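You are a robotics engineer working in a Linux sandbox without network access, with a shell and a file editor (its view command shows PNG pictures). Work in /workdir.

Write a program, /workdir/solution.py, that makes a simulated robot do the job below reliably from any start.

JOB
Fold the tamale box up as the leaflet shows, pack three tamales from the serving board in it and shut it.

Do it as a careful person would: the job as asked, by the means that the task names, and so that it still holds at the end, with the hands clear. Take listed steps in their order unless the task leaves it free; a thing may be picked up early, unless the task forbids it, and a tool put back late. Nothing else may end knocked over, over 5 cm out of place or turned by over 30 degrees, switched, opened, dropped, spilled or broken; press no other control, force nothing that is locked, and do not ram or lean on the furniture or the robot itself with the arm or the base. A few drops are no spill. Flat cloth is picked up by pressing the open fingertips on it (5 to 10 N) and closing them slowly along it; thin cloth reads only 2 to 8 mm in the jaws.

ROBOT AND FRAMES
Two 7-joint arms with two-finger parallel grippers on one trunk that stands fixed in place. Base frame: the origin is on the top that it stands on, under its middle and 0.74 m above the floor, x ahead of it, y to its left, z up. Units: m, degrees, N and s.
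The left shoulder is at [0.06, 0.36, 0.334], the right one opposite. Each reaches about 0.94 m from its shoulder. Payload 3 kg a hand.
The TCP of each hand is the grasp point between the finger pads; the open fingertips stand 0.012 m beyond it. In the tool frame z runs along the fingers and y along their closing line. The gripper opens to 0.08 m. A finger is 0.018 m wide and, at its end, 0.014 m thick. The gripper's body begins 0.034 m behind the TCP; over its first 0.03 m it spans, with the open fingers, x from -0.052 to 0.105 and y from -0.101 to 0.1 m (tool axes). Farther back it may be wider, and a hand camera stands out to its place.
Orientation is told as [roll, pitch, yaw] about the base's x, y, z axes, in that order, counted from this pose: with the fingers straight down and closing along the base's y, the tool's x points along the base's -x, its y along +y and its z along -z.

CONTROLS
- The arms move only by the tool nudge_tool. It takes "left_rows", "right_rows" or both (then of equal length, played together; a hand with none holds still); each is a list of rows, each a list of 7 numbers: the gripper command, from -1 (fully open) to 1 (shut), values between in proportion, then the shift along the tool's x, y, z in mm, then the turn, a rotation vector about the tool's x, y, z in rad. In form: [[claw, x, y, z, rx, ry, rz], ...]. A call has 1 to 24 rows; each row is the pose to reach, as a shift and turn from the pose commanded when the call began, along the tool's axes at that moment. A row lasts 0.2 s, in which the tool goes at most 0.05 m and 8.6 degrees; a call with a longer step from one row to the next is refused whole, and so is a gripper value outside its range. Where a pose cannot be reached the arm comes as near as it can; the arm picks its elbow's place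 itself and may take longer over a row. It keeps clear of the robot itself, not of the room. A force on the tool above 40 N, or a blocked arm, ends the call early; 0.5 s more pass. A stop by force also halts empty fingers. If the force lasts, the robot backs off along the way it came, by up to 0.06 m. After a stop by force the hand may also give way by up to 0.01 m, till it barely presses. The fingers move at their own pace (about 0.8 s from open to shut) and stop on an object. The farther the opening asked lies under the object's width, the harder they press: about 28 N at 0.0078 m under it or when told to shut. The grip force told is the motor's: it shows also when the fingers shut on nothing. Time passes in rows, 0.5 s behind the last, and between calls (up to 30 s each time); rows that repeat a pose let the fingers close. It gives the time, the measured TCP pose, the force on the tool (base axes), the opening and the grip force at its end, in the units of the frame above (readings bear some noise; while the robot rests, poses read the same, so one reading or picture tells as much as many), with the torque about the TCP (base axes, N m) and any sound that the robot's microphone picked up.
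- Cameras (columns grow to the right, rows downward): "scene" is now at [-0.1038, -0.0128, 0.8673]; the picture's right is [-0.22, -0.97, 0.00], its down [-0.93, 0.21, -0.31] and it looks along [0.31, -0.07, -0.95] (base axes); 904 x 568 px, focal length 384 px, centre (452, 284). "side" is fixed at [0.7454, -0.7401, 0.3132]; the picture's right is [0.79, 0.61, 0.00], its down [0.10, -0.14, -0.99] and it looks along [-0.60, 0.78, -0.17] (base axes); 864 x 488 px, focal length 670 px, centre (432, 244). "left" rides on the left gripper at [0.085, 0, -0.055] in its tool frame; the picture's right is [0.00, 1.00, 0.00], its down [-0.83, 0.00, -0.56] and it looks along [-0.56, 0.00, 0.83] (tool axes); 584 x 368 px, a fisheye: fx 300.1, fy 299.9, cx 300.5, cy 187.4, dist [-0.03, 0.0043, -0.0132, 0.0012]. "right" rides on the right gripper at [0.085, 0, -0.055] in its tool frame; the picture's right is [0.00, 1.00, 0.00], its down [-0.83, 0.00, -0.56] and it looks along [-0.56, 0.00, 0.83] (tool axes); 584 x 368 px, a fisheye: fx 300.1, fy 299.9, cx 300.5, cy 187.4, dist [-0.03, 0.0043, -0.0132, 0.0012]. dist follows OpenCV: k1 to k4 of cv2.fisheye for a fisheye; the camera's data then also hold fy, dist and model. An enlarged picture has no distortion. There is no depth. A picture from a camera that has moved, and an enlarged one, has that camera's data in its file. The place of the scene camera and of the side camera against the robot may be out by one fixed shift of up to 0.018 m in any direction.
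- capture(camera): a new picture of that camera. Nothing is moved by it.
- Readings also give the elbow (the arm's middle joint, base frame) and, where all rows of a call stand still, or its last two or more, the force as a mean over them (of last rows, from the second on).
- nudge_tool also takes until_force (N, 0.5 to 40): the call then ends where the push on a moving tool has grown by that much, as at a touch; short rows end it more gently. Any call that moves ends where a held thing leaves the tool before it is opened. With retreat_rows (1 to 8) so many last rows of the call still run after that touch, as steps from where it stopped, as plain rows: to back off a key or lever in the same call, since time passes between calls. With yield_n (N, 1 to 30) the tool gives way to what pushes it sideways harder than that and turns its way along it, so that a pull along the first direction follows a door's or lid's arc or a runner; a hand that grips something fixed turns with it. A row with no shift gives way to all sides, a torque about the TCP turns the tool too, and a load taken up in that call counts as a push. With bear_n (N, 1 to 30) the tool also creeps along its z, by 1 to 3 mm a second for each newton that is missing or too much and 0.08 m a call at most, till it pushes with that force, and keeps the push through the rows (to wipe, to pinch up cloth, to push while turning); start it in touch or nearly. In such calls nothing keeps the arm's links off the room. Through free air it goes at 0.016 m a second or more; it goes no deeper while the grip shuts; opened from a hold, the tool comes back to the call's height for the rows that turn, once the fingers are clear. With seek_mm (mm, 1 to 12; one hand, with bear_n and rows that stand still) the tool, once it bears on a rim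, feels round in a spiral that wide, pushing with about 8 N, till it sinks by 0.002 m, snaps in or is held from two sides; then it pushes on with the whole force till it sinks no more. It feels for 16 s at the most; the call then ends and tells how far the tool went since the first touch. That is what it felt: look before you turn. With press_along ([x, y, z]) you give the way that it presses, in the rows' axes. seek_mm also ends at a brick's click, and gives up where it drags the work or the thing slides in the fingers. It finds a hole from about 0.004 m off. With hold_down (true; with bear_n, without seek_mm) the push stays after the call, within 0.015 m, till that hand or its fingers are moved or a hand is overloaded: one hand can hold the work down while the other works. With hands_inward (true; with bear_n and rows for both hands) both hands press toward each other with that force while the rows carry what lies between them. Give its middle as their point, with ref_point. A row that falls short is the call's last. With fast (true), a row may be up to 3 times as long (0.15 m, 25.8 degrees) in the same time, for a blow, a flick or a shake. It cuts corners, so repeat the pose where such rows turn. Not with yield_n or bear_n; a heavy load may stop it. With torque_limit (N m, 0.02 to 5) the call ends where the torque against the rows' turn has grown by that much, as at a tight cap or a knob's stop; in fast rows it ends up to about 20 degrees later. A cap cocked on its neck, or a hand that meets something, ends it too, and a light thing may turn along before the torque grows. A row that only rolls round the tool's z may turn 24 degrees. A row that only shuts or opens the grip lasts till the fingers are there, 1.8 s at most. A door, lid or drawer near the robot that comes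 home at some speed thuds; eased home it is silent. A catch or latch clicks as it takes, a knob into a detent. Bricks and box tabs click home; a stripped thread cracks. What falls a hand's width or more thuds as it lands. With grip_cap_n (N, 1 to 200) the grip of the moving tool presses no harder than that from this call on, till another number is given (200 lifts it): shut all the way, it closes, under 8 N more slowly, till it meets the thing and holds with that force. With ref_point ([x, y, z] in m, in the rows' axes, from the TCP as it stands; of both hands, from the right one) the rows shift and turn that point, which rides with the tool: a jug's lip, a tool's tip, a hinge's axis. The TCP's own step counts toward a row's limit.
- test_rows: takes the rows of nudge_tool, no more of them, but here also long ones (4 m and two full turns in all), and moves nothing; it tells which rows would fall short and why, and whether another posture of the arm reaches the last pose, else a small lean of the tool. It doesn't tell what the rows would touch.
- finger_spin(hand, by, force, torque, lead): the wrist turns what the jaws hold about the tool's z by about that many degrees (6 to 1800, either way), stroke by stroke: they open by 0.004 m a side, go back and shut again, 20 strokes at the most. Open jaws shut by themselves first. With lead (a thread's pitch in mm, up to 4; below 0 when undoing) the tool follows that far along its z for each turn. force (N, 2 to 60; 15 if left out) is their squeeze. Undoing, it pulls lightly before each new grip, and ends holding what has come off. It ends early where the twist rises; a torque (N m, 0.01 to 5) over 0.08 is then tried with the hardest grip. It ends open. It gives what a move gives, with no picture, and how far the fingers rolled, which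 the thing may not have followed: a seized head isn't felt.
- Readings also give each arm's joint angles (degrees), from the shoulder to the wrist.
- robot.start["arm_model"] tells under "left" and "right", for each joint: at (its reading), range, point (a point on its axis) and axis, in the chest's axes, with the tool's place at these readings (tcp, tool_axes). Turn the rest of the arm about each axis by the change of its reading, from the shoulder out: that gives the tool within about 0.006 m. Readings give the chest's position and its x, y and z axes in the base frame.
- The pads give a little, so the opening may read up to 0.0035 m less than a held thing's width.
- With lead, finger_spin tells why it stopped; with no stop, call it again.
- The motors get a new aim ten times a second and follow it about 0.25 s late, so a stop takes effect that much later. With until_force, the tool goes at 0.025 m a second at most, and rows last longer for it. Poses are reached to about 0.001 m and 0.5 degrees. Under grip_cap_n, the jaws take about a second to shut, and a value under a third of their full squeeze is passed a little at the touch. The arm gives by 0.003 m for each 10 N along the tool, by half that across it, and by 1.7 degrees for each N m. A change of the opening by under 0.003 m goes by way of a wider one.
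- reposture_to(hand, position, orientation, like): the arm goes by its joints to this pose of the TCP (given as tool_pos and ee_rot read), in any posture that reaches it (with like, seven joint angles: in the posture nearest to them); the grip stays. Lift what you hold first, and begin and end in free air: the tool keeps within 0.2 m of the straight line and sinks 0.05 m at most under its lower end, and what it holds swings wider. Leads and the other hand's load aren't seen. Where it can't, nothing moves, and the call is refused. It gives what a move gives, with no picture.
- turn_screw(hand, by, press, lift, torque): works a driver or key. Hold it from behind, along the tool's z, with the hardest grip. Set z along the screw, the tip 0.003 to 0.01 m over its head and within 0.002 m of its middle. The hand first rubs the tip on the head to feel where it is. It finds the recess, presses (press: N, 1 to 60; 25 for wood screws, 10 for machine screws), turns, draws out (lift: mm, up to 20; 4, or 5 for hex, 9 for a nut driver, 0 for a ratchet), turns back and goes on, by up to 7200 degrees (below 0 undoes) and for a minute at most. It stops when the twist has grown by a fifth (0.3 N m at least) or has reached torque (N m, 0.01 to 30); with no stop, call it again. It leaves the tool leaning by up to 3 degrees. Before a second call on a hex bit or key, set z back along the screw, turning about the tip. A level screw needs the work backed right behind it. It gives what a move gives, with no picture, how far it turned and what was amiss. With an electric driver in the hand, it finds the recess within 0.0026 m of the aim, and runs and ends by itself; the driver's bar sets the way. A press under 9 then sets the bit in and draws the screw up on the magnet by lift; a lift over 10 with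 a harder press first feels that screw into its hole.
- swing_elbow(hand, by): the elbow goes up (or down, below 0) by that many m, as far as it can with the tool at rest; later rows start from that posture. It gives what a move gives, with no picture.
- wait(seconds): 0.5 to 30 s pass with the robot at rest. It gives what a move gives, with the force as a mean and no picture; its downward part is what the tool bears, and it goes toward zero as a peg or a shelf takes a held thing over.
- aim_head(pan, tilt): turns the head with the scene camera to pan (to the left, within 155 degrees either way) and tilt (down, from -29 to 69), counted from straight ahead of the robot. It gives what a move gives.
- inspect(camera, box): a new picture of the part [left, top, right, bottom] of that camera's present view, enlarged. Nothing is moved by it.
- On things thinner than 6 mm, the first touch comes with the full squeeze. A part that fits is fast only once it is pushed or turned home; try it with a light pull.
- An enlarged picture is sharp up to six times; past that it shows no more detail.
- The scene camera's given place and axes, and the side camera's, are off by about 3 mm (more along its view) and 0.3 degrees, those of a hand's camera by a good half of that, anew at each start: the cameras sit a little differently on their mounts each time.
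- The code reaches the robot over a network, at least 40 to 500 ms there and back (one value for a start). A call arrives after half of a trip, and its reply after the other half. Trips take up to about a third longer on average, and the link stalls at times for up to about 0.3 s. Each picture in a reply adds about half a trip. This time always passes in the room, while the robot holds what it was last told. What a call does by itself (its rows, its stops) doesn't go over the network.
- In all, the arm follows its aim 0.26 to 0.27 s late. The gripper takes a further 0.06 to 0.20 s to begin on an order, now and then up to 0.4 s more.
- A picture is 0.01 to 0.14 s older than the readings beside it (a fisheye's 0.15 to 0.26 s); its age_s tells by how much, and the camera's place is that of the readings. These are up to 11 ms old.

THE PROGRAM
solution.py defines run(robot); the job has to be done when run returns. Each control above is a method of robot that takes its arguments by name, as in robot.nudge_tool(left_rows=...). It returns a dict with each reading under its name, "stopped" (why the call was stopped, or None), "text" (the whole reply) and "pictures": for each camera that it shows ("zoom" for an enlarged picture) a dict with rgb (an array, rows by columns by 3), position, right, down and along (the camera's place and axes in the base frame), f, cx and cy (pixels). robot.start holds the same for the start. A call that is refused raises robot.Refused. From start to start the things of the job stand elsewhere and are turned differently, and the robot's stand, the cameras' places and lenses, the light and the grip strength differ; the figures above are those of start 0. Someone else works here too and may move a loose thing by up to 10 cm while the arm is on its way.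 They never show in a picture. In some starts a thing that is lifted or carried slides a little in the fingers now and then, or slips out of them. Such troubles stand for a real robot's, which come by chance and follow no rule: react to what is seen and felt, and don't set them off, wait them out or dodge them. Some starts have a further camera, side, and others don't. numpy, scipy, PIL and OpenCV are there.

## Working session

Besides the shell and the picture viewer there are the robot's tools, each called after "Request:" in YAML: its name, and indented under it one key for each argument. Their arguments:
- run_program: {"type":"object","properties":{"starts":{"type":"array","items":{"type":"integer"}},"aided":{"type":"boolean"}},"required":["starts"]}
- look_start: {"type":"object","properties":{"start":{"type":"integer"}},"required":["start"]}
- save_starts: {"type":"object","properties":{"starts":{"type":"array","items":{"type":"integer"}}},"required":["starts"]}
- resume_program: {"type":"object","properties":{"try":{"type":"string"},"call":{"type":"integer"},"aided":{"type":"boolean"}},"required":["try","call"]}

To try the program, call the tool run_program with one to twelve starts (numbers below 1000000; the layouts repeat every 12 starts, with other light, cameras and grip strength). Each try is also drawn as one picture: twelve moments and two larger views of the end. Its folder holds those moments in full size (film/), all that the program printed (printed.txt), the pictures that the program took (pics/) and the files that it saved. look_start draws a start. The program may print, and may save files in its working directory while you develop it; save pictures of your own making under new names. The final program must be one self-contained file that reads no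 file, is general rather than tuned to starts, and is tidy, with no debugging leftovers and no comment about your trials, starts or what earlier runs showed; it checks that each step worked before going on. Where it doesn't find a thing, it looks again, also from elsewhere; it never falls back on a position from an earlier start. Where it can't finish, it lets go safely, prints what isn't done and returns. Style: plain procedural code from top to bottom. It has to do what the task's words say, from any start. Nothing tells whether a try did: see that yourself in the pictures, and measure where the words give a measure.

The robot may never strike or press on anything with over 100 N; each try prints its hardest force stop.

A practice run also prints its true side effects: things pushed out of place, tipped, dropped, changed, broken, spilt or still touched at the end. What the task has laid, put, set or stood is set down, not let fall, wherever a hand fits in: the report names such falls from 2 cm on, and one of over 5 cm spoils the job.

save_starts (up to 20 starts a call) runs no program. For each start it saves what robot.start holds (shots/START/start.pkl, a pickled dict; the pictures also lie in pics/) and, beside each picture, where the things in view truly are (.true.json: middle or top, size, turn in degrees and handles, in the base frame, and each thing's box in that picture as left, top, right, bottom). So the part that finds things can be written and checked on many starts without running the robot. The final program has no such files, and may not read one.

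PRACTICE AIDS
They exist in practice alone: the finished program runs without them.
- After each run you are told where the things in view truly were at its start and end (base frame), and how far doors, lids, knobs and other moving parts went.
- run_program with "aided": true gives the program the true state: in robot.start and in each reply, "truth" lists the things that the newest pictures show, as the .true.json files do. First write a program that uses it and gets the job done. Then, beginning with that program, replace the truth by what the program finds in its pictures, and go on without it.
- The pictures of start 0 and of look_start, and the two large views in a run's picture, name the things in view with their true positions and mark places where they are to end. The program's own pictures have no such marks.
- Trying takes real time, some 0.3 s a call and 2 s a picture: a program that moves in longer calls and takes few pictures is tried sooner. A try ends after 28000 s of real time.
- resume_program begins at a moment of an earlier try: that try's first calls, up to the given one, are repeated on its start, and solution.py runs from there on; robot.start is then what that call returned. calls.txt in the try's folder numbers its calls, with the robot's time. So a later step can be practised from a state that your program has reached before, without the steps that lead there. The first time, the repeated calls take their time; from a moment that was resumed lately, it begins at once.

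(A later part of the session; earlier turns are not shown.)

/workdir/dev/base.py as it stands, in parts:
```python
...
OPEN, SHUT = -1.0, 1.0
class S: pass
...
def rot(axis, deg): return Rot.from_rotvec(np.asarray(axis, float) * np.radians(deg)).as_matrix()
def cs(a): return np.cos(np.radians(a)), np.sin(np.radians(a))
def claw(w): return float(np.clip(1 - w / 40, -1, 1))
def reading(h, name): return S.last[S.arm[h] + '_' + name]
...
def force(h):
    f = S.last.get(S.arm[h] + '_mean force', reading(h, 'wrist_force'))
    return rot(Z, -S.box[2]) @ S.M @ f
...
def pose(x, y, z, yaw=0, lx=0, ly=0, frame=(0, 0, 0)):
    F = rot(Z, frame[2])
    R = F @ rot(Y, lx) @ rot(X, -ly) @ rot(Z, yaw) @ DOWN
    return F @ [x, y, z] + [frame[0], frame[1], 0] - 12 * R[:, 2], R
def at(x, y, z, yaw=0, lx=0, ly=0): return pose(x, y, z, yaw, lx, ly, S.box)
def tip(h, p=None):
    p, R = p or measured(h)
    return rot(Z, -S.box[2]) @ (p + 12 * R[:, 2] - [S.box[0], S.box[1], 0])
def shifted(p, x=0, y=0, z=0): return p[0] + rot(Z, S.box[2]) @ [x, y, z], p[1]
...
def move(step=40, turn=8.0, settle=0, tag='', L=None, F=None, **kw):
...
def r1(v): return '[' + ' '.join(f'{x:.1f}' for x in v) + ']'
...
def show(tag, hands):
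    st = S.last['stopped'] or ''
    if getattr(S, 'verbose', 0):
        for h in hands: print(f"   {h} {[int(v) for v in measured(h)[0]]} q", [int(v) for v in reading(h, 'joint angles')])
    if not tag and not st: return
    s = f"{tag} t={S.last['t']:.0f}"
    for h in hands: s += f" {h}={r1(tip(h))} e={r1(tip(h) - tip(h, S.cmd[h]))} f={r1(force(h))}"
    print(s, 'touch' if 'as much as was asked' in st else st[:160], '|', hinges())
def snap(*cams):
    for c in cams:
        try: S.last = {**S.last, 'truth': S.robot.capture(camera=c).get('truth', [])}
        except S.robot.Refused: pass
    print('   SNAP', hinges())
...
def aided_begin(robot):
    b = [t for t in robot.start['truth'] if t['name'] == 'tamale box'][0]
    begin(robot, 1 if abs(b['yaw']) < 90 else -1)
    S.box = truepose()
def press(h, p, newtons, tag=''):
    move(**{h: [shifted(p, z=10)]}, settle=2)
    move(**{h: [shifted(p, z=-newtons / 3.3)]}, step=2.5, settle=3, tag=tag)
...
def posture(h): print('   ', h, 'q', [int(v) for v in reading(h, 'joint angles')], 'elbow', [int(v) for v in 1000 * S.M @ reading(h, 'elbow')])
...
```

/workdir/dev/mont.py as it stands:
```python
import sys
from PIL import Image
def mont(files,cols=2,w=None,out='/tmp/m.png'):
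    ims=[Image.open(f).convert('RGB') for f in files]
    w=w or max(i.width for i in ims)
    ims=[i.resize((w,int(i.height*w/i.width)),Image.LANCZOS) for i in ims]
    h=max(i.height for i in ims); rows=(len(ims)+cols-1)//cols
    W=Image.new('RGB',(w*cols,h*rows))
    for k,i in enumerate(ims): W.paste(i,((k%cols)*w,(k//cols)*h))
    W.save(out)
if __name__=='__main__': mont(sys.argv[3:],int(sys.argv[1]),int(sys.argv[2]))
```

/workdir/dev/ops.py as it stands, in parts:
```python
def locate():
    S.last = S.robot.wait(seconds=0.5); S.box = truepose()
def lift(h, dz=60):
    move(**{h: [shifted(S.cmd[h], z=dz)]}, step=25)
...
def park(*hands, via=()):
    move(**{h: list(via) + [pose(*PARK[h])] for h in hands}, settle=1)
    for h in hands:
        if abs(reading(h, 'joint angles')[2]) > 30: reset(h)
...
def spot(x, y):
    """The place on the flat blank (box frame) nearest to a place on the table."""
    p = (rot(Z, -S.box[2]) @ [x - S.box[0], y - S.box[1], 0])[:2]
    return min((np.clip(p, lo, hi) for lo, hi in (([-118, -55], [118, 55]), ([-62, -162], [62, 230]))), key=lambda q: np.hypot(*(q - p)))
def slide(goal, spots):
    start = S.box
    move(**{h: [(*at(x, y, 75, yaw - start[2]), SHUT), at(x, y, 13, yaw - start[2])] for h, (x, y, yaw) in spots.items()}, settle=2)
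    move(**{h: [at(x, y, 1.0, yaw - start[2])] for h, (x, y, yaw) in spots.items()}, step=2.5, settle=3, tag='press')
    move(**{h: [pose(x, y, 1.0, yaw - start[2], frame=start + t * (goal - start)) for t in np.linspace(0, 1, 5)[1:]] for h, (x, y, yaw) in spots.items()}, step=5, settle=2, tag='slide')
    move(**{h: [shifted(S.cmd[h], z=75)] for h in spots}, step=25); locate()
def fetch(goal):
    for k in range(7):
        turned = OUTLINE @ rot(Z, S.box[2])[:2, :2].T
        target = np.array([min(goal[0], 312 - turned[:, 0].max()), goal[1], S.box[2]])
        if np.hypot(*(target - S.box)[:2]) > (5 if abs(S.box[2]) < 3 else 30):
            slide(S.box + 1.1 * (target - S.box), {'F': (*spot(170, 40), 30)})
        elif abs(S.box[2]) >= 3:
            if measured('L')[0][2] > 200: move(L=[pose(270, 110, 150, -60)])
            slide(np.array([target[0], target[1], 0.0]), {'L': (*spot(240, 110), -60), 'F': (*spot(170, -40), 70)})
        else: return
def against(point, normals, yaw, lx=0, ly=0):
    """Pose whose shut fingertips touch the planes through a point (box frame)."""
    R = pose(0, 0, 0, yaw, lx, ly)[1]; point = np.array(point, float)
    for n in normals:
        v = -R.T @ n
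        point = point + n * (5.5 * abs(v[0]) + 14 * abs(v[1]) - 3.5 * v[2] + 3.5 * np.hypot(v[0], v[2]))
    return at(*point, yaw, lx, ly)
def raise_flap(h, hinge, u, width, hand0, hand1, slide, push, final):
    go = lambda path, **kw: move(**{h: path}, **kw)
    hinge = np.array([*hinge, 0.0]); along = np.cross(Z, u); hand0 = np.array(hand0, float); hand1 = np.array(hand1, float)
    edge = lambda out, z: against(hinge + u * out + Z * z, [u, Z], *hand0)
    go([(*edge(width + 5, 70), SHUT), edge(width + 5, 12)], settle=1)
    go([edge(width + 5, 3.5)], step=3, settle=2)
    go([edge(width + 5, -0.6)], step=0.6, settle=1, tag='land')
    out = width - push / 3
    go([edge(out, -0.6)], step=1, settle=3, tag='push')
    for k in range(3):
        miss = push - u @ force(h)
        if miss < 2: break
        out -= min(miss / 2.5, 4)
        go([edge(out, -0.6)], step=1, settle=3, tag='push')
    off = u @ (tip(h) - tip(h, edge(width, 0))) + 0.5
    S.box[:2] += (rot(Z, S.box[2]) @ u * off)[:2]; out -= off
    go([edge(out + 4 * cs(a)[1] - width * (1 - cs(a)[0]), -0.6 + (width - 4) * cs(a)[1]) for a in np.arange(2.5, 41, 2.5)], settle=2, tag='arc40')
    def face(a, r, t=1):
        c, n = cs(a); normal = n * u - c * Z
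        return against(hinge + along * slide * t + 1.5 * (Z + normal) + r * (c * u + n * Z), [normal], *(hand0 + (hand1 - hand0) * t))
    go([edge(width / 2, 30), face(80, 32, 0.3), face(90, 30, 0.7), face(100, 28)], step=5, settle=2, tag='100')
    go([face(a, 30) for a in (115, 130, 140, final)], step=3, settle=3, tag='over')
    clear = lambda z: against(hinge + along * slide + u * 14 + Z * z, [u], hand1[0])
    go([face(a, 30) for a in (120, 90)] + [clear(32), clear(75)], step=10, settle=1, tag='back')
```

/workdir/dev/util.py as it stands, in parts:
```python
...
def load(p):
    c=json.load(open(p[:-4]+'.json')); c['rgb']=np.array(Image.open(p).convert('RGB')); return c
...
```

Request:
run_program:
  starts: [3]
  aided: true

```text
start 3: the program ran to its end; ended at 100 s after 64 calls; force stops 0; side effects: tamale box is still touched; tamale box left side is still touched; picture: runs/028_start3/film.png
truly, at the start (base frame, m): tamale box middle [0.214, -0.113, 0.002], turned 176.0 degrees; tamale middle [0.146, 0.195, 0.022], turned -180.0 degrees; tamale box inside top [0.214, -0.115, 0.003], turned 176.0 degrees; tamale middle [0.064, 0.195, 0.022], turned 175.0 degrees; tamale middle [0.228, 0.195, 0.022], turned -175.0 degrees; box leaflet middle [0.483, -0.201, 0.133], turned -86.0 degrees; door lever middle [0.772, 0.612, 0.281], turned to -0.0 degrees (shut 0.0, open 40.0); tamale box left front ear middle [0.334, -0.021, 0.002], turned to -0.0 degrees (shut 90.0, open 0.0); tamale box left side middle [0.327, -0.121, 0.002], turned to -0.0 degrees (shut 90.0, open 0.0)
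truly, at the end (base frame, m): tamale box middle [0.217, -0.112, 0.002], turned 176.0 degrees; tamale middle [0.146, 0.195, 0.022], turned -180.0 degrees; tamale box inside top [0.216, -0.114, 0.003], turned 176.0 degrees; tamale middle [0.064, 0.195, 0.022], turned 175.0 degrees; tamale middle [0.228, 0.195, 0.022], turned -175.0 degrees; tamale box right side middle [0.104, -0.105, 0.002], turned to 0.0 degrees (shut 90.0, open 0.0); tamale box left side middle [0.329, -0.12, 0.002], turned to 0.1 degrees (shut 90.0, open 0.0); tamale box right back ear middle [0.097, -0.204, 0.002], turned to 0.1 degrees (shut 90.0, open 0.0); tamale box left back ear middle [0.322, -0.22, 0.002], turned to 0.1 degrees (shut 90.0, open 0.0); tamale box back wall middle [0.21, -0.213, 0.002], turned to 0.1 degrees (shut 90.0, open 0.0); tamale box right front ear middle [0.111, -0.005, 0.002], turned to -0.0 degrees (shut 90.0, open 0.0); tamale box left front ear middle [0.336, -0.02, 0.002], turned to 0.0 degrees (shut 90.0, open 0.0); tamale box front wall middle [0.223, -0.012, 0.002], turned to 0.0 degrees (shut 90.0, open 0.0); tamale box wall top middle [0.226, 0.018, 0.002], turned to -0.0 degrees (shut 90.0, open 0.0); tamale box inner wall middle [0.228, 0.047, 0.002], turned to -0.0 degrees (shut 90.0, open 0.0); tamale box left lid wing middle [0.305, -0.318, 0.002], turned to 0.0 degrees (shut 90.0, open 0.0)
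truly, parts that move: door lever turns from 0 (shut) to 40 (open) degrees: -0 at the start, -0 to -0 on the way, -0 at the end; tamale box left front ear turns from 90 (shut) to 0 (open) degrees: -0 at the start, -0 to -0 on the way, 0 at the end; tamale box left side turns from 90 (shut) to 0 (open) degrees: -0 at the start, -0 to 0.1 on the way, 0.1 at the end; tamale box inner wall turns from 90 (shut) to 0 (open) degrees: -0 at the start, -0 to -0 on the way, -0 at the end; tamale box wall top turns from 90 (shut) to 0 (open) degrees: -0 at the start, -0 to -0 on the way, -0 at the end; tamale box front wall turns from 90 (shut) to 0 (open) degrees: -0 at the start, -0 to -0 on the way, 0 at the end; tamale box left back ear turns from 90 (shut) to 0 (open) degrees: 0 at the start, 0 to 0.1 on the way, 0.1 at the end; tamale box left lid wing turns from 90 (shut) to 0 (open) degrees: 0 at the start, 0 to 0 on the way, 0 at the end
13.0 4.0]
inner 12 push t=80 F=[-117.8 10.0 4.2] e=[-3.3 -0.0 0.6] f=[-9.1 0.1 -0.1]  | box=[217.0 113.0 4.0]
   lift t=82 F=[-114.4 10.8 12.1] e=[0.2 0.8 0.2] f=[-0.6 -0.1 0.2]  | box=[217.0 113.0 4.0]
   SHORT  [('left ', "row 4 (row 4: the arm would meet the robot's body; short by 0.003 m and 5.0 degrees)")]
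   SHORT  [('left ', "row 1 (row 1: the arm would meet the robot's body; short by 0.003 m and 5.0 degrees)")]
   SHORT corner 5 push [('left ', "row 2 (row 2: the arm would meet the robot's body; short by 0.003 m and 3.0 degrees)")]
corner 5 push t=88 F=[-138.6 11.4 22.5] e=[13.0 1.4 21.8] f=[0.9 -0.4 -0.5]  | box=[217.0 112.0 4.0]
   SHORT    lift [('left ', "row 2 (row 2: the arm would meet the robot's body; short by 0.003 m and 5.0 degrees)")]
   lift t=89 F=[-138.6 11.4 22.5] e=[13.0 1.4 13.5] f=[-1.2 -1.4 0.2]  | box=[217.0 112.0 4.0]
   SHORT  [('left ', "row 1 (row 1: the arm would meet the robot's body; short by 0.004 m and 7.0 degrees)")]
   SHORT  [('left ', "row 1 (row 1: the arm would meet the robot's body; short by 0.003 m and 7.0 degrees)")]
   SHORT  [('left ', "row 1 (row 1: the arm would meet the robot's body; short by 0.004 m and 5.0 degrees)")]
   SHORT corner 8 push [('left ', "row 2 (row 2: the arm would meet the robot's body; short by 0.002 m and 3.0 degrees)")]
corner 8 push t=94 F=[-138.6 11.4 22.5] e=[12.0 1.4 21.8] f=[-0.4 0.5 1.1]  | box=[217.0 112.0 4.0]
   SHORT    lift [('left ', "row 1 (row 1: the arm would meet the robot's body; short by 0.002 m and 3.0 degrees)")]
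   lift t=94 F=[-138.6 11.4 22.5] e=[12.0 1.4 13.5] f=[1.0 -0.3 -0.1]  | box=[217.0 112.0 4.0]
   SHORT  [('left ', "row 1 (row 1: the arm would meet the robot's body; short by 0.005 m and 7.0 degrees)")]
   SHORT  [('left ', "row 1 (row 1: the arm would meet the robot's body; short by 0.004 m and 7.0 degrees)")]
   SHORT  [('left ', "row 1 (row 1: the arm would meet the robot's body; short by 0.004 m and 5.0 degrees)")]
   SHORT corner 12 push [('left ', "row 2 (row 2: the arm would meet the robot's body; short by 0.002 m and 3.0 degrees)")]
corner 12 push t=99 F=[-138.6 11.4 22.5] e=[10.7 1.4 21.8] f=[0.6 0.7 0.4]  | box=[217.0 112.0 4.0]
   SHORT    lift [('left ', "row 1 (row 1: the arm would meet the robot's body; short by 0.002 m and 3.0 degrees)")]
   lift t=99 F=[-138.6 11.4 22.5] e=[10.7 1.4 13.5] f=[-0.2 -0.6 0.0]  | box=[217.0 112.0 4.0]
   SHORT  [('left ', "row 1 (row 1: the arm would meet the robot's body; short by 0.005 m and 7.0 degrees)")]
```

```bash
cd /workdir; grep -v SHORT runs/028_start3/printed.txt | cut -c1-120 | head -16; python dev/mont.py 2 800 runs/028_start3/film/{03,11}*
```

```text
hold t=15 L=[61.0 9.1 71.5] e=[0.3 -0.3 42.0] f=[-0.6 1.1 0.4]  | box=[214.0 113.0 4.0]
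outer 5 push t=23 F=[-150.6 10.8 1.2] e=[0.2 0.8 0.5] f=[0.1 0.2 0.2]  | box=[216.0 113.0 4.0]
   lift t=25 F=[-150.5 10.2 9.3] e=[0.3 0.2 0.3] f=[0.5 0.2 0.8]  | box=[216.0 113.0 4.0]
rehold t=34 L=[60.7 10.3 3.0] e=[0.7 0.3 8.0] f=[0.4 6.7 31.4]  | box=[216.0 113.0 4.0]
outer 8 push t=41 F=[-152.0 10.2 1.0] e=[-2.2 0.2 0.3] f=[-7.3 0.8 0.2]  | box=[216.0 113.0 4.0]
   lift t=43 F=[-151.6 10.0 9.1] e=[-1.8 -0.0 0.1] f=[-3.7 1.2 -1.8]  | Ns=9 box=[216.0 113.0 4.0]
outer 12 push t=51 F=[-151.5 10.0 1.4] e=[-3.0 0.0 0.7] f=[-9.5 -2.7 3.5]  | box=[216.0 113.0 4.0]
   lift t=53 F=[-150.9 10.0 9.4] e=[-2.4 -0.0 0.4] f=[-5.5 -1.9 -0.9]  | Ns=8 box=[216.0 113.0 4.0]
inner 5 push t=61 F=[-118.5 10.4 3.8] e=[-1.6 0.4 0.2] f=[-4.2 -0.3 0.1]  | box=[216.0 113.0 4.0]
   lift t=63 F=[-115.9 10.6 12.7] e=[1.0 0.6 0.8] f=[0.1 -0.1 0.4]  | box=[216.0 113.0 4.0]
inner 8 push t=70 F=[-118.2 10.4 4.2] e=[-2.3 0.4 0.6] f=[-6.7 0.0 0.1]  | box=[216.0 113.0 4.0]
   lift t=72 F=[-115.6 10.4 12.4] e=[0.3 0.4 0.5] f=[0.8 -0.1 -0.1]  | box=[216.0 113.0 4.0]
inner 12 push t=80 F=[-117.8 10.0 4.2] e=[-3.3 -0.0 0.6] f=[-9.1 0.1 -0.1]  | box=[217.0 113.0 4.0]
   lift t=82 F=[-114.4 10.8 12.1] e=[0.2 0.8 0.2] f=[-0.6 -0.1 0.2]  | box=[217.0 113.0 4.0]
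corner 5 push t=88 F=[-138.6 11.4 22.5] e=[13.0 1.4 21.8] f=[0.9 -0.4 -0.5]  | box=[217.0 112.0 4.0]
   lift t=89 F=[-138.6 11.4 22.5] e=[13.0 1.4 13.5] f=[-1.2 -1.4 0.2]  | box=[217.0 112.0 4.0]
```

View /tmp/m.png

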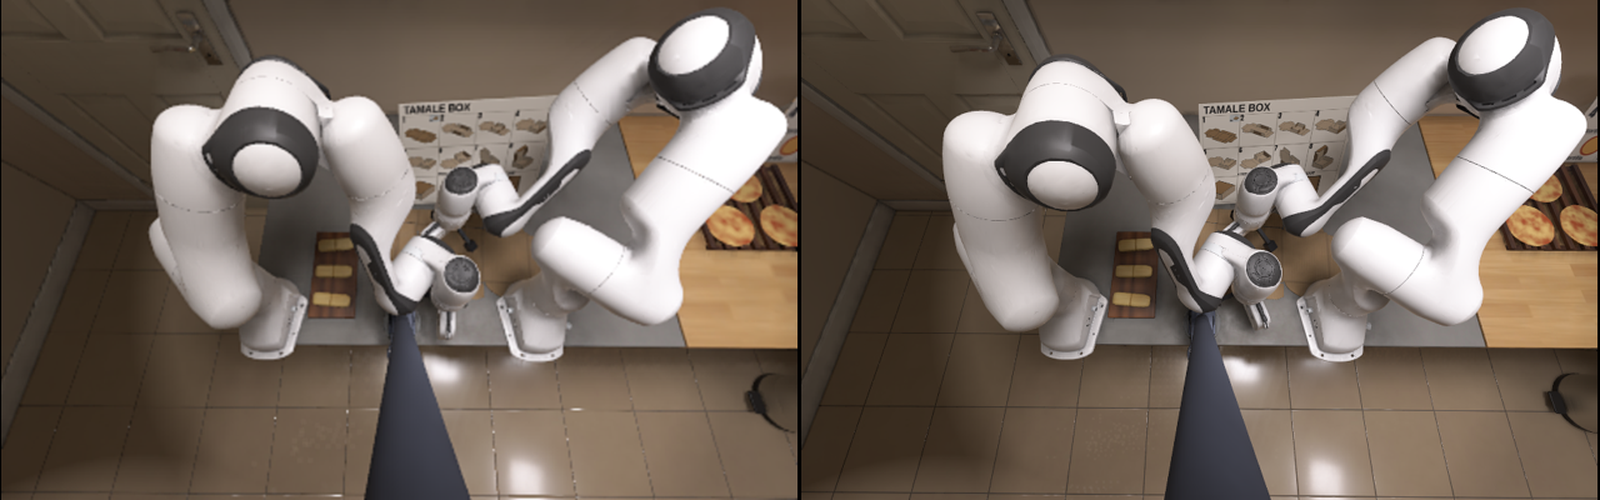

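```bash
cd /workdir; head -8 runs/028_start3/printed.txt | cut -c1-220; head -20 runs/028_start3/calls.txt; python - <<'EOF'
import pickle
for s in (0,3):
    d=pickle.load(open(f'shots/{s}/start.pkl','rb'))
    print(d['left_joint angles'],d['right_joint angles'])
print(d['arm_model']['left']); print(d['arm_model']['right'])
EOF
```

```text
   SHORT  [('right', 'row 8 (row 8: the arm would meet the other arm; short by 0.004 m and 0.0 degrees)')]
   SHORT  [('right', "row 1 (row 1: the arm would meet the robot's body; short by 0.03 m and 0.0 degrees)")]
   SHORT hold [('right', 'row 3 (row 3: the arm would meet the other arm; short by 0.005 m and 0.0 degrees)')]
hold t=15 L=[61.0 9.1 71.5] e=[0.3 -0.3 42.0] f=[-0.6 1.1 0.4]  | box=[214.0 113.0 4.0]
   SHORT  [('left ', "row 2 (row 2: the arm would meet the robot's body; short by 0.006 m and 0.0 degrees)")]
outer 5 push t=23 F=[-150.6 10.8 1.2] e=[0.2 0.8 0.5] f=[0.1 0.2 0.2]  | box=[216.0 113.0 4.0]
   lift t=25 F=[-150.5 10.2 9.3] e=[0.3 0.2 0.3] f=[0.5 0.2 0.8]  | box=[216.0 113.0 4.0]
rehold t=34 L=[60.7 10.3 3.0] e=[0.7 0.3 8.0] f=[0.4 6.7 31.4]  | box=[216.0 113.0 4.0]
1 1.2 s nudge_tool
2 3.6 s nudge_tool
3 5.5 s nudge_tool
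4 6.6 s wait
5 8.8 s nudge_tool
6 12.7 s nudge_tool
7 13.5 s nudge_tool
8 14.7 s nudge_tool
9 15.7 s nudge_tool
10 16.7 s wait
11 20.5 s nudge_tool
12 22.7 s nudge_tool
13 24.7 s nudge_tool
14 25.8 s nudge_tool
15 30.1 s nudge_tool
16 33.9 s nudge_tool
17 35.1 s nudge_tool
18 36.1 s wait
19 38.3 s nudge_tool
20 40.7 s nudge_tool
[23.0, 15.0, 6.0, 106.8, -1.8, 58.4, 29.7] [-4.0, -12.3, 0.9, 143.1, 0.2, 49.2, -3.2]
[0.9, -2.7, -0.1, 123.4, 0.0, 59.3, 0.8] [23.9, 21.4, 4.6, 97.3, -1.9, 61.4, 29.1]
{'at': [0.85, -2.71, -0.1, 123.37, -0.01, 59.33, 0.77], 'range': [[-164.0, 164.0], [-99.0, 99.0], [-164.0, 164.0], [6.0, 174.0], [-164.0, 164.0], [-33.0, 179.0], [-209.0, 119.0]], 'point': [[0.06, 0.36, 0.0], [0.06, 0.36, 0.0], [0.0451, 0.3602, 0.3157], [0.1275, 0.3591, 0.3196], [0.4998, 0.3543, 0.1947], [0.4998, 0.3543, 0.1947], [0.5878, 0.3531, 0.0877]], 'axis': [[0.0, 0.0, -1.0], [0.0149, 0.9999, 0.0], [0.0473, -0.0007, -0.9989], [0.0131, 0.9999, -0.0001], [-0.8601, 0.0113, 0.51], [0.0131, 0.9999, 0.0], [-0.0001, 0.0, 1.0]], 'slides': [False, False, False, False, False, False, False], 'tcp': [0.5878, 0.3531, -0.0123], 'tool_axes': [[-1.0, -0.0004, -0.0001], [-0.0004, 1.0, 0.0], [0.0001, 0.0, -1.0]]}
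{'at': [23.95, 21.4, 4.57, 97.27, -1.9, 61.4, 29.09], 'range': [[-164.0, 164.0], [-99.0, 99.0], [-164.0, 164.0], [6.0, 174.0], [-164.0, 164.0], [-33.0, 179.0], [-209.0, 119.0]], 'point': [[0.06, -0.36, 0.0], [0.06, -0.36, 0.0], [0.1654, -0.3132, 0.2942], [0.2327, -0.2761, 0.2642], [0.5631, -0.0953, 0.1529], [0.5631, -0.0953, 0.1529], [0.64, -0.0525, 0.0459]], 'axis': [[0.0, 0.0, 1.0], [-0.4059, 0.9139, 0.0], [0.3335, 0.1481, 0.9311], [-0.4724, 0.8809, 0.0291], [0.7672, 0.4271, -0.4786], [-0.4865, 0.8737, 0.0], [0.0001, 0.0, -1.0]], 'slides': [False, False, False, False, False, False, False], 'tcp': [0.64, -0.0525, -0.0541], 'tool_axes': [[-1.0, -0.0003, -0.0001], [-0.0003, 1.0, 0.0], [0.0001, 0.0, -1.0]]}
```

```bash
cd /workdir; python - <<'EOF'
s=open('dev/ops.py').read()
a=s.index('def raise_flap')
s=s[:a]+'''def raise_flap(h, hinge, u, width, hand0, hand1, push, final=80, slide=0):
    go = lambda path, **kw: move(**{h: path}, **kw)
    hinge = np.array([*hinge, 0.0]); along = np.cross(Z, u); hand0 = np.array(hand0, float); hand1 = np.array(hand1, float)
    edge = lambda out, z, t=0: against(hinge + u * out + Z * z + along * slide * t, [u, Z], *(hand0 + (hand1 - hand0) * t))
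    go([(*edge(width + 8, 12), SHUT)], settle=1)
    go([edge(width + 8, 4), edge(width + 7, 2), edge(width + 4, 2)], step=2, settle=2, tag='land')
    low = 2 + 0.9 - (tip(h) - tip(h, edge(0, 0)))[2]
    out = width - push / 3
    go([edge(width + 3, low), edge(out, low)], step=1.2, settle=3, tag='push')
    for k in range(3):
        miss = push - u @ force(h)
        if miss < 1.5: break
        out -= min(miss / 2.5, 4)
        go([edge(out, low)], step=1.2, settle=3, tag='push')
    off = u @ (tip(h) - tip(h, edge(width, 0))) + 0.5
    S.box[:2] += (rot(Z, S.box[2]) @ u * off)[:2]; out -= off
    go([edge(out + 4 * cs(a)[1] - width * (1 - cs(a)[0]), low + (width - 4) * cs(a)[1]) for a in np.arange(2.5, 41, 2.5)], settle=2, tag='arc40')
    go([edge(width * cs(final)[0], 30, 1)], step=4, settle=2, tag='up')
    go([edge(width * 0.7, 34, 1), edge(width * 0.7, 65, 1)], step=10, settle=1, tag='back')
def wall_pose(s, y, r, lean, yaw, out=0):
    c, n = cs(lean)
    return at(s * (86.5 + out - r * n), y, 1.5 + r * c, yaw, -s * lean)
def pinch(h, s, y, yaw, out=14, width=70, r=16):
    move(**{h: [(*wall_pose(s, y, 65, 0, yaw, out), claw(width))]}, settle=2)
    move(**{h: [wall_pose(s, y, r, 0, yaw, out)]}, step=12, settle=1)
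    move(**{h: [(*wall_pose(s, y, r, 0, yaw, out * (1 - t)), claw(width * (1 - t))) for t in np.linspace(0, 1, 8)[1:]]}, settle=4, tag='pinch')
    print('   opening', reading(h, 'opening'))
    S.hold = (h, s, y, yaw, r)
def crease(lean=28):
    h, s, y, yaw, r = S.hold
    move(**{h: [wall_pose(s, y, r, a, yaw) for a in np.linspace(0, lean, 8)[1:]]}, settle=3, tag='lean')
    move(**{h: [wall_pose(s, y, r, a, yaw) for a in np.linspace(lean, 0, 5)[1:]]}, settle=1, tag='upright')
def carry(goal):
    h, s, y, yaw, r = S.hold; start = S.box; path = []
    for t in np.linspace(0, 1, 5)[1:]:
        S.box = start + t * (np.array(goal) - start); path.append(wall_pose(s, y, r, 0, yaw))
    move(**{h: path}, step=10, turn=4, settle=2, tag='carry')
def release():
    h, s, y, yaw, r = S.hold
    move(**{h: [(*wall_pose(s, y, r, 0, yaw, 10 * t), claw(45 * t)) for t in (0.25, 0.5, 0.75, 1)]}, settle=2)
    move(**{h: [wall_pose(s, y, 70, 0, yaw, 10)]}, step=15, tag='release')
'''
a=s.index('def fetch'); b=s.index('def against')
s=s[:a]+'''def fetch(goal):
    for k in range(5):
        target = np.array([*goal, S.box[2]])
        if np.hypot(*(target - S.box)[:2]) < 6: return
        slide(S.box + 1.15 * (target - S.box), {'F': (*spot(170, 40), 30)})
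'''+s[b:]
open('dev/ops.py','w').write(s)
EOF
cat > dev/e21.py <<'EOF'
def main(robot):
    aided_begin(robot); S.allow = 0
    move(**{h: [(np.r_[S.cmd[h][0][:2], 330], S.cmd[h][1])] for h in 'LF'})
    park('L', 'F')
    move(F=[pose(220, -20, 150, 30)]); locate()
    fetch([165, 100])
    move(F=[(*at(-50, 10, 60, 15), OPEN)], settle=1)
    press('F', at(-50, 10, 3, 15), 27, tag='hold')
    move(L=[pose(320, 110, 200, 0), (*at(156, 10, 100, 0), SHUT)])
    raise_flap('L', (86.5, 10), X, 52, (0, 0, 0), (-45, 0, 0), 14); posture('L')
    lift('F', 70); move(F=[at(-120, 45, 70, 90)]); locate()
    pinch('L', 1, 40, -90); posture('L')
    move(F=[at(-160, 45, 70, 90)])
    crease(); posture('L'); posture('F')
    carry([195, 100, 0]); locate()
    raise_flap('F', (-86.5, 40), -X, 52, (90, 0, 0), (45, 0, 0), 15); posture('F')
    release(); snap('side')
EOF
cat dev/base.py dev/ops.py dev/e21.py > solution.py
```

```text
(no output)
```

Request:
run_program:
  starts: [7]
  aided: true

```text
start 7: the program ran to its end; ended at 58 s after 27 calls; force stops 0; side effects: none; picture: runs/029_start7/film.png
truly, at the start (base frame, m): tamale box middle [0.139, -0.133, 0.002], turned 174.0 degrees; tamale middle [0.146, 0.195, 0.022], turned -180.0 degrees; tamale box inside top [0.139, -0.135, 0.003], turned 174.0 degrees; tamale middle [0.228, 0.195, 0.022], turned -175.0 degrees; tamale middle [0.064, 0.195, 0.022], turned 175.0 degrees; box leaflet middle [0.466, -0.182, 0.133], turned -87.0 degrees; door lever middle [0.772, 0.612, 0.281], turned to -0.0 degrees (shut 0.0, open 40.0); tamale box left front ear middle [0.261, -0.045, 0.002], turned to -0.0 degrees (shut 90.0, open 0.0); serving board middle [0.146, 0.195, 0.006], turned -90.0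 degrees; tamale box left side middle [0.252, -0.144, 0.002], turned to -0.0 degrees (shut 90.0, open 0.0)
truly, at the end (base frame, m): tamale box middle [0.161, -0.098, 0.002], turned 173.0 degrees; tamale middle [0.146, 0.195, 0.022], turned -180.0 degrees; tamale box inside top [0.16, -0.1, 0.003], turned 173.0 degrees; tamale middle [0.228, 0.195, 0.022], turned -175.0 degrees; tamale middle [0.064, 0.195, 0.022], turned 175.0 degrees; tamale box left side middle [0.273, -0.113, 0.005], turned to 8.5 degrees (shut 90.0, open 0.0); tamale box right side middle [0.048, -0.084, 0.002], turned to 0.1 degrees (shut 90.0, open 0.0); tamale box left back ear middle [0.259, -0.212, 0.005], turned to 0.0 degrees (shut 90.0, open 0.0); tamale box right back ear middle [0.036, -0.183, 0.002], turned to 0.1 degrees (shut 90.0, open 0.0); tamale box back wall middle [0.148, -0.198, 0.002], turned to 0.0 degrees (shut 90.0, open 0.0); tamale box left front ear middle [0.285, -0.014, 0.005], turned to 0.0 degrees (shut 90.0, open 0.0); tamale box right front ear middle [0.062, 0.016, 0.002], turned to 0.0 degrees (shut 90.0, open 0.0); tamale box right lid wing middle [0.033, -0.283, 0.002], turned to 0.0 degrees (shut 90.0, open 0.0); tamale box left lid wing middle [0.236, -0.309, 0.002], turned to 0.0 degrees (shut 90.0, open 0.0); tamale box front wall middle [0.174, 0.002, 0.002], turned to 0.0 degrees (shut 90.0, open 0.0); tamale box lid middle [0.135, -0.293, 0.002], turned to -0.0 degrees (shut 90.0, open 0.0)
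truly, parts that move: door lever turns from 0 (shut) to 40 (open) degrees: -0 at the start, -0 to -0 on the way, -0 at the end; tamale box left front ear turns from 90 (shut) to 0 (open) degrees: -0 at the start, -0 to -0 on the way, 0 at the end; tamale box left side turns from 90 (shut) to 0 (open) degrees: -0 at the start, -0 to 8.5 on the way, 8.5 at the end; tamale box inner wall turns from 90 (shut) to 0 (open) degrees: -0 at the start, -0 to -0 on the way, -0 at the end; tamale box left back ear turns from 90 (shut) to 0 (open) degrees: 0 at the start, 0 to 0 on the way, 0 at the end; tamale box wall top turns from 90 (shut) to 0 (open) degrees: -0 at the start, -0 to 0.3 on the way, 0.3 at the end; tamale box front wall turns from 90 (shut) to 0 (open) degrees: -0 at the start, -0 to -0 on the way, 0 at the end; tamale box left lid wing turns from 90 (shut) to 0 (open) degrees: 0 at the start, 0 to 0 on the way, 0 at the end
press t=11 F=[20.5 -95.3 3.3] e=[-0.6 0.4 2.3] f=[2.0 -1.4 6.0]  | box=[139.0 133.0 6.0]
slide t=15 F=[46.7 -136.4 3.1] e=[-0.2 0.2 2.1] f=[-1.2 2.3 6.9]  | box=[163.0 99.0 7.0]
hold t=23 F=[-48.7 11.2 3.2] e=[1.3 1.2 8.4] f=[0.7 -1.4 20.5]  | box=[163.0 99.0 7.0]
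land t=33 L=[152.1 10.2 1.9] e=[0.6 0.2 -0.1] f=[0.3 -0.2 -0.1]  | box=[163.0 99.0 7.0]
push t=36 L=[147.2 10.9 2.0] e=[4.4 0.9 1.0] f=[9.7 -0.0 -0.3]  | box=[162.0 99.0 7.0]
push t=37 L=[145.9 10.5 1.4] e=[4.8 0.5 0.4] f=[12.0 1.2 -0.1]  | box=[161.0 98.0 7.0]
push t=39 L=[145.0 11.0 1.3] e=[4.7 1.0 0.3] f=[14.5 0.2 -0.3]  | box=[160.0 99.0 7.0]
arc40 t=43 L=[133.5 10.9 32.1] e=[0.8 0.9 0.2] f=[0.0 -0.0 -0.0]  | Fs=8 box=[160.0 99.0 7.0]
up t=45 L=[111.9 10.2 30.5] e=[0.1 0.2 0.5] f=[0.1 0.2 0.1]  | Fs=8 box=[160.0 99.0 7.0]
back t=48 L=[140.4 10.8 65.2] e=[1.2 0.8 0.2] f=[-0.5 -0.0 -0.8]  | Fs=8 box=[160.0 99.0 7.0]
    L q [128, -36, -102, 160, -75, 36, 56] elbow [246, 467, 578]
   SHORT  [('right', "row 1 (row 1: the arm would meet the robot's body; short by 0.009 m and 0.0 degrees)")]
    L q [113, -7, -78, 172, -39, 11, -9] elbow [145, 351, 650]
    F q [30, 35, 57, 134, -53, 37, 32] elbow [214, -189, 566]
   SNAP Fs=8 box=[161.0 98.0 7.0]
ABORTED
```

```bash
cd /workdir; cat > last.sh <<'EOF'
#!/bin/bash
d=runs/$(ls runs | tail -1); echo $d; cut -c1-${2:-190} $d/printed.txt | tail -${1:-60}
EOF
chmod +x last.sh; mv last.sh dev/; dev/last.sh
```

```text
runs/029_start7
press t=11 F=[20.5 -95.3 3.3] e=[-0.6 0.4 2.3] f=[2.0 -1.4 6.0]  | box=[139.0 133.0 6.0]
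slide t=15 F=[46.7 -136.4 3.1] e=[-0.2 0.2 2.1] f=[-1.2 2.3 6.9]  | box=[163.0 99.0 7.0]
hold t=23 F=[-48.7 11.2 3.2] e=[1.3 1.2 8.4] f=[0.7 -1.4 20.5]  | box=[163.0 99.0 7.0]
land t=33 L=[152.1 10.2 1.9] e=[0.6 0.2 -0.1] f=[0.3 -0.2 -0.1]  | box=[163.0 99.0 7.0]
push t=36 L=[147.2 10.9 2.0] e=[4.4 0.9 1.0] f=[9.7 -0.0 -0.3]  | box=[162.0 99.0 7.0]
push t=37 L=[145.9 10.5 1.4] e=[4.8 0.5 0.4] f=[12.0 1.2 -0.1]  | box=[161.0 98.0 7.0]
push t=39 L=[145.0 11.0 1.3] e=[4.7 1.0 0.3] f=[14.5 0.2 -0.3]  | box=[160.0 99.0 7.0]
arc40 t=43 L=[133.5 10.9 32.1] e=[0.8 0.9 0.2] f=[0.0 -0.0 -0.0]  | Fs=8 box=[160.0 99.0 7.0]
up t=45 L=[111.9 10.2 30.5] e=[0.1 0.2 0.5] f=[0.1 0.2 0.1]  | Fs=8 box=[160.0 99.0 7.0]
back t=48 L=[140.4 10.8 65.2] e=[1.2 0.8 0.2] f=[-0.5 -0.0 -0.8]  | Fs=8 box=[160.0 99.0 7.0]
    L q [128, -36, -102, 160, -75, 36, 56] elbow [246, 467, 578]
   SHORT  [('right', "row 1 (row 1: the arm would meet the robot's body; short by 0.009 m and 0.0 degrees)")]
    L q [113, -7, -78, 172, -39, 11, -9] elbow [145, 351, 650]
    F q [30, 35, 57, 134, -53, 37, 32] elbow [214, -189, 566]
   SNAP Fs=8 box=[161.0 98.0 7.0]
ABORTED
```

```bash
cd /workdir; python - <<'EOF'
s=open('dev/ops.py').read()
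a=s.index('def raise_flap'); b=s.index('def wall_pose')
s=s[:a]+'''def hold_down(h, x, y, yaw, newtons=29):
    move(**{h: [(*at(x, y, 60, yaw), OPEN), at(x, y, 12, yaw)]}, settle=2)
    move(**{h: [at(x, y, -4, yaw)]}, step=2.5, settle=3)
    move(**{h: [shifted(S.cmd[h], z=-np.clip((newtons - force(h)[2]) / 3, -3, 5))]}, step=2.5, settle=2, tag='hold')
def raise_flap(h, hinge, u, width, hand0, hand1, push, final=80, slide=0):
    go = lambda path, **kw: move(**{h: path}, **kw)
    hinge = np.array([*hinge, 0.0]); along = np.cross(Z, u); hand0 = np.array(hand0, float); hand1 = np.array(hand1, float)
    edge = lambda out, z, t=0: against(hinge + u * out + Z * z + along * slide * t, [u, Z], *(hand0 + (hand1 - hand0) * t))
    height = lambda: (tip(h) - tip(h, edge(0, 0)))[2]
    go([(*edge(width + 5, 12), SHUT)], settle=1)
    go([edge(width + 5, 3)], step=3, settle=2)
    offset = height() - 3
    go([edge(width + 5, -0.6 - offset)], step=0.6, settle=2, tag='land')
    low = 0.7 - min(offset, 1.0) * 0.5
    out = width - push / 3
    go([edge(width + 5, low), edge(width + 5, low), edge(out, low)], step=1.0, settle=3, tag='push')
    for k in range(3):
        miss = push - u @ force(h)
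        if miss < 1.5: break
        out -= min(miss / 2.2, 4)
        go([edge(out, low)], step=1.2, settle=2, tag='push')
    off = u @ (tip(h) - tip(h, edge(width, 0))) + 0.5
    S.box[:2] += (rot(Z, S.box[2]) @ u * off)[:2]; out -= off
    go([edge(out - width * (1 - cs(a)[0]), low + (width - 4) * cs(a)[1]) for a in np.arange(3, 43, 3)], settle=2, tag='arc40')
    go([edge(width * cs(final)[0], 30, 1)], step=4, settle=2, tag='up')
    go([edge(width * 0.7, 34, 1), edge(width * 0.7, 65, 1)], step=10, settle=1, tag='back')
'''+s[b:]
open('dev/ops.py','w').write(s)
s=open('dev/base.py').read()
s=s.replace('''s += f" {h}={r1(tip(h))} e={r1(tip(h) - tip(h, S.cmd[h]))} f={r1(force(h))}"''','''s += f" {h}={r1(tip(h))} e={r1(tip(h) - tip(h, S.cmd[h]))} f={r1(force(h))} q3,4={int(reading(h, 'joint angles')[2])},{int(reading(h, 'joint angles')[3])}"''')
open('dev/base.py','w').write(s)
EOF
cat > dev/e21.py <<'EOF'
def main(robot):
    aided_begin(robot); S.allow = 0
    move(**{h: [(np.r_[S.cmd[h][0][:2], 330], S.cmd[h][1])] for h in 'LF'})
    park('L', 'F')
    move(F=[pose(220, -20, 150, 30)]); locate()
    fetch([155, 70])
    hold_down('F', -45, 30, 10)
    move(L=[pose(320, 60, 200, 0), (*at(156, -25, 100, 0), SHUT)], tag='come')
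    raise_flap('L', (86.5, -25), X, 52, (0, 0, 0), (-30, 15, 0), 14, 75); posture('L')
    lift('F', 70); move(F=[at(-100, 60, 70, 90)]); locate()
    pinch('L', 1, -45, -90); posture('L')
    crease(); posture('L'); posture('F')
    carry([195, 95, 0]); locate(); release()
    move(F=[at(-160, 55, 50, 90)], tag='wait')
    hold_down('L', 50, -45, -90)
    raise_flap('F', (-86.5, 55), -X, 52, (90, 0, 0), (90, 0, 0), 12); posture('F')
    snap('side')
EOF
cat dev/base.py dev/ops.py dev/e21.py > solution.py
```

```text
(no output)
```

Request:
run_program:
  starts: [7]
  aided: true

```text
start 7: the program ran to its end; ended at 69 s after 34 calls; force stops 0; side effects: tamale box left side is still touched; picture: runs/030_start7/film.png
truly, at the start (base frame, m): tamale box middle [0.139, -0.133, 0.002], turned 174.0 degrees; tamale middle [0.146, 0.195, 0.022], turned -180.0 degrees; tamale box inside top [0.139, -0.135, 0.003], turned 174.0 degrees; tamale middle [0.228, 0.195, 0.022], turned -175.0 degrees; tamale middle [0.064, 0.195, 0.022], turned 175.0 degrees; box leaflet middle [0.466, -0.182, 0.133], turned -87.0 degrees; door lever middle [0.772, 0.612, 0.281], turned to -0.0 degrees (shut 0.0, open 40.0); tamale box left front ear middle [0.261, -0.045, 0.002], turned to -0.0 degrees (shut 90.0, open 0.0); serving board middle [0.146, 0.195, 0.006], turned -90.0 degrees; tamale box left side middle [0.252, -0.144, 0.002], turned to -0.0 degrees (shut 90.0, open 0.0)
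truly, at the end (base frame, m): tamale box middle [0.103, -0.068, 0.002], turned 175.0 degrees; tamale middle [0.146, 0.195, 0.022], turned -180.0 degrees; tamale box inside top [0.103, -0.069, 0.003], turned 175.0 degrees; tamale middle [0.228, 0.195, 0.022], turned -175.0 degrees; tamale middle [0.064, 0.195, 0.022], turned 175.0 degrees; tamale box left side middle [0.215, -0.077, 0.009], turned to 16.5 degrees (shut 90.0, open 0.0); tamale box left front ear middle [0.223, 0.023, 0.009], turned to 0.0 degrees (shut 90.0, open 0.0); tamale box back wall middle [0.095, -0.168, 0.002], turned to 0.0 degrees (shut 90.0, open 0.0); tamale box right back ear middle [-0.018, -0.158, 0.002], turned to 0.1 degrees (shut 90.0, open 0.0); tamale box right side middle [-0.01, -0.058, 0.002], turned to 0.1 degrees (shut 90.0, open 0.0); tamale box left back ear middle [0.206, -0.177, 0.009], turned to 0.1 degrees (shut 90.0, open 0.0); tamale box front wall middle [0.112, 0.033, 0.002], turned to 0.2 degrees (shut 90.0, open 0.0); tamale box wall top middle [0.114, 0.063, 0.002], turned to 0.3 degrees (shut 90.0, open 0.0); tamale box lid middle [0.086, -0.263, 0.002], turned to -0.0 degrees (shut 90.0, open 0.0); tamale box right lid wing middle [-0.016, -0.258, 0.002], turned to 0.0 degrees (shut 90.0, open 0.0); tamale box inner wall middle [0.117, 0.092, 0.002], turned to -0.0 degrees (shut 90.0, open 0.0)
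truly, parts that move: door lever turns from 0 (shut) to 40 (open) degrees: -0 at the start, -0 to -0 on the way, -0 at the end; tamale box left front ear turns from 90 (shut) to 0 (open) degrees: -0 at the start, -0 to -0 on the way, 0 at the end; tamale box left side turns from 90 (shut) to 0 (open) degrees: -0 at the start, -0 to 54.1 on the way, 16.5 at the end; tamale box inner wall turns from 90 (shut) to 0 (open) degrees: -0 at the start, -0 to -0 on the way, -0 at the end; tamale box left back ear turns from 90 (shut) to 0 (open) degrees: 0 at the start, 0 to 0.1 on the way, 0.1 at the end; tamale box wall top turns from 90 (shut) to 0 (open) degrees: -0 at the start, -0 to 0.3 on the way, 0.3 at the end; tamale box front wall turns from 90 (shut) to 0 (open) degrees: -0 at the start, -0 to 0.2 on the way, 0.2 at the end; tamale box left lid wing turns from 90 (shut) to 0 (open) degrees: 0 at the start, 0 to 0 on the way, 0 at the end
press t=11 F=[20.3 -95.3 3.4] e=[-0.8 0.5 2.4] f=[-0.4 -1.7 6.9] q3,4=18,147  | box=[139.0 133.0 6.0]
slide t=16 F=[29.8 -170.0 3.2] e=[-2.0 -0.3 2.2] f=[0.0 2.8 7.5] q3,4=8,157  | box=[152.0 77.0 6.0]
press t=22 F=[14.1 -38.4 3.2] e=[0.1 0.3 2.2] f=[-0.6 -1.3 5.3] q3,4=20,147  | box=[152.0 77.0 6.0]
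slide t=24 F=[16.6 -45.3 3.1] e=[-0.0 1.8 2.1] f=[-1.7 1.7 5.8] q3,4=19,147  | box=[154.0 73.0 6.0]
hold t=32 F=[-44.4 31.1 2.9] e=[0.6 1.1 9.8] f=[0.2 -9.6 28.5] q3,4=22,139  | box=[154.0 73.0 6.0]
come t=36 L=[154.8 -24.9 98.8] e=[-1.2 0.1 -1.2] f=[-0.5 -1.0 0.5] q3,4=11,158  | box=[154.0 73.0 6.0]
land t=42 L=[153.0 -24.7 0.4] e=[0.5 0.3 1.3] f=[2.0 1.9 2.9] q3,4=15,151  | box=[154.0 74.0 6.0]
push t=46 L=[147.4 -24.6 2.2] e=[4.6 0.4 1.7] f=[9.9 -0.2 -0.5] q3,4=15,152  | Fs=2 box=[153.0 74.0 6.0]
push t=47 L=[146.0 -25.2 2.6] e=[5.1 -0.2 2.1] f=[13.1 -0.2 0.1] q3,4=14,152  | Fs=2 box=[152.0 74.0 5.0]
arc40 t=51 L=[134.2 -25.1 35.5] e=[5.6 -0.1 2.8] f=[14.7 0.4 8.0] q3,4=28,156  | Fs=40 box=[152.0 74.0 5.0]
up t=53 L=[123.9 -29.4 41.7] e=[10.4 -4.4 8.5] f=[19.1 -5.5 21.7] q3,4=55,153  | Fs=54 box=[151.0 74.0 5.0]
back t=56 L=[135.5 -23.6 67.7] e=[-0.9 1.4 -0.4] f=[0.1 0.3 -0.8] q3,4=66,153  | Fs=24 box=[151.0 75.0 5.0]
    L q [-27, 25, 66, 153, -25, 29, 39] elbow [241, 366, 603]
pinch t=68 L=[86.9 -45.0 17.8] e=[0.4 -0.0 0.3] f=[-0.0 -0.3 1.0] q3,4=46,151  | Fs=16 box=[104.0 67.0 5.0]
   opening 0.0
    L q [-1, 28, 46, 151, -71, 21, 27] elbow [265, 301, 583]
   SHORT lean [('right', 'row 4 (row 4: the arm would meet the other arm; short by 0.003 m and 6.0 degrees)')]
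lean t=69 L=[83.9 -44.9 17.9] e=[4.9 0.1 2.3] f=[-0.0 -0.2 0.9] q3,4=43,151  | Fs=16 box=[103.0 68.0 5.0]
    L q [7, 25, 43, 151, -85, 24, 45] elbow [240, 281, 594]
    F q [34, 29, 51, 137, -46, 32, 28] elbow [190, -192, 585]
   SNAP Fs=16 box=[103.0 68.0 5.0]
ABORTED
```

```bash
cd /workdir; python - <<'EOF'
s=open('dev/ops.py').read()
a=s.index("    go([edge(out - width * (1 - cs(a)[0])"); b=s.index('def wall_pose')
s=s[:a]+'''    go([edge(out - width * (1 - cs(a)[0]), low + (width - 4) * cs(a)[1]) for a in np.arange(3, 61, 3)], settle=1, tag='arc60')
    go([edge(width * 0.9, width * 0.85), edge(width + 3, width * 0.55), edge(width + 3, 8)], step=6, settle=1, tag='drop')
    def face(a):
        c, n = cs(a); normal = n * u - c * Z
        return against(hinge + along * slide + 1.5 * (Z + normal) + 0.58 * width * (c * u + n * Z), [normal], *hand1)
    go([edge(width * 0.85, 10), edge(width * 0.65, 24, 0.3), edge(width * 0.3, 28, 0.8)] + [face(a) for a in np.linspace(90, final, 4)], step=5, settle=2, tag='up')
    go([face(90), edge(width * 0.75, 34, 1), edge(width * 0.75, 65, 1)], step=10, settle=1, tag='back')
def fold_ear(h, s, e, hand0, hand1, final=125):
    hand0 = np.array(hand0, float); hand1 = np.array(hand1, float)
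    def push(a, gap=0, z=14):
        c, n = cs(a); normal = np.array([s * c, e * n, 0])
        return against(np.array([s * 86.5, e * 71, z]) + 32 * np.array([-s * n, e * c, 0]) + (1.5 + gap) * normal, [normal], *(hand0 + (hand1 - hand0) * a / final))
    move(**{h: [(*push(0, 34, 75), SHUT), push(0, 34)]}, step=20, settle=1, tag='ear')
    move(**{h: [push(a) for a in np.linspace(0, 60, 4)]}, step=8, settle=1, tag='ear60')
    move(**{h: [push(a) for a in np.linspace(75, final, 5)]}, step=8, settle=2, tag='earmax')
    move(**{h: [push(a) for a in np.linspace(final, 60, 4)[1:]] + [push(60, 8), push(60, 8, 80)]}, step=14, settle=1, tag='earoff')
'''+s[b:]
s=s.replace("def pinch(h, s, y, yaw, out=14, width=70, r=16)","def pinch(h, s, y, yaw, out=12, width=70, r=16)")
open('dev/ops.py','w').write(s)
EOF
cat > dev/e21.py <<'EOF'
def main(robot):
    aided_begin(robot); S.allow = 0
    move(**{h: [(np.r_[S.cmd[h][0][:2], 330], S.cmd[h][1])] for h in 'LF'})
    park('L', 'F')
    move(F=[pose(220, -20, 150, 30)]); locate()
    fetch([155, 70])
    hold_down('F', -45, 30, 10)
    move(L=[pose(320, 60, 200, 0), (*at(156, -25, 100, 0), SHUT)], tag='come')
    raise_flap('L', (86.5, -25), X, 52, (0, 0, 0), (0, 20, 0), 14, 95, -20); posture('L')
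    park('L', via=[pose(320, 60, 200, 0)]); lift('F', 80); park('F', via=[pose(200, -60, 140, 45)]); locate()
    move(L=[pose(290, 40, 150, -90)])
    pinch('L', 1, -45, -90); posture('L')
    crease(); posture('L')
    carry([195, 90, 0]); locate(); release(); park('L', via=[pose(290, 40, 150, -90)])
    move(F=[pose(200, -60, 140, 45), at(-80, 40, 90, 90), at(-158, 55, 40, 90)], tag='wait')
    move(L=[pose(270, 45, 150, -90)])
    hold_down('L', 58, -45, -90)
    raise_flap('F', (-86.5, 55), -X, 52, (90, 0, 0), (80, 0, 0), 13, 128); posture('F')
    fold_ear('F', -1, 1, (80, 0, 0), (80, 0, 0))
    snap('side')
EOF
cat dev/base.py dev/ops.py dev/e21.py > solution.py
```

```text
(no output)
```

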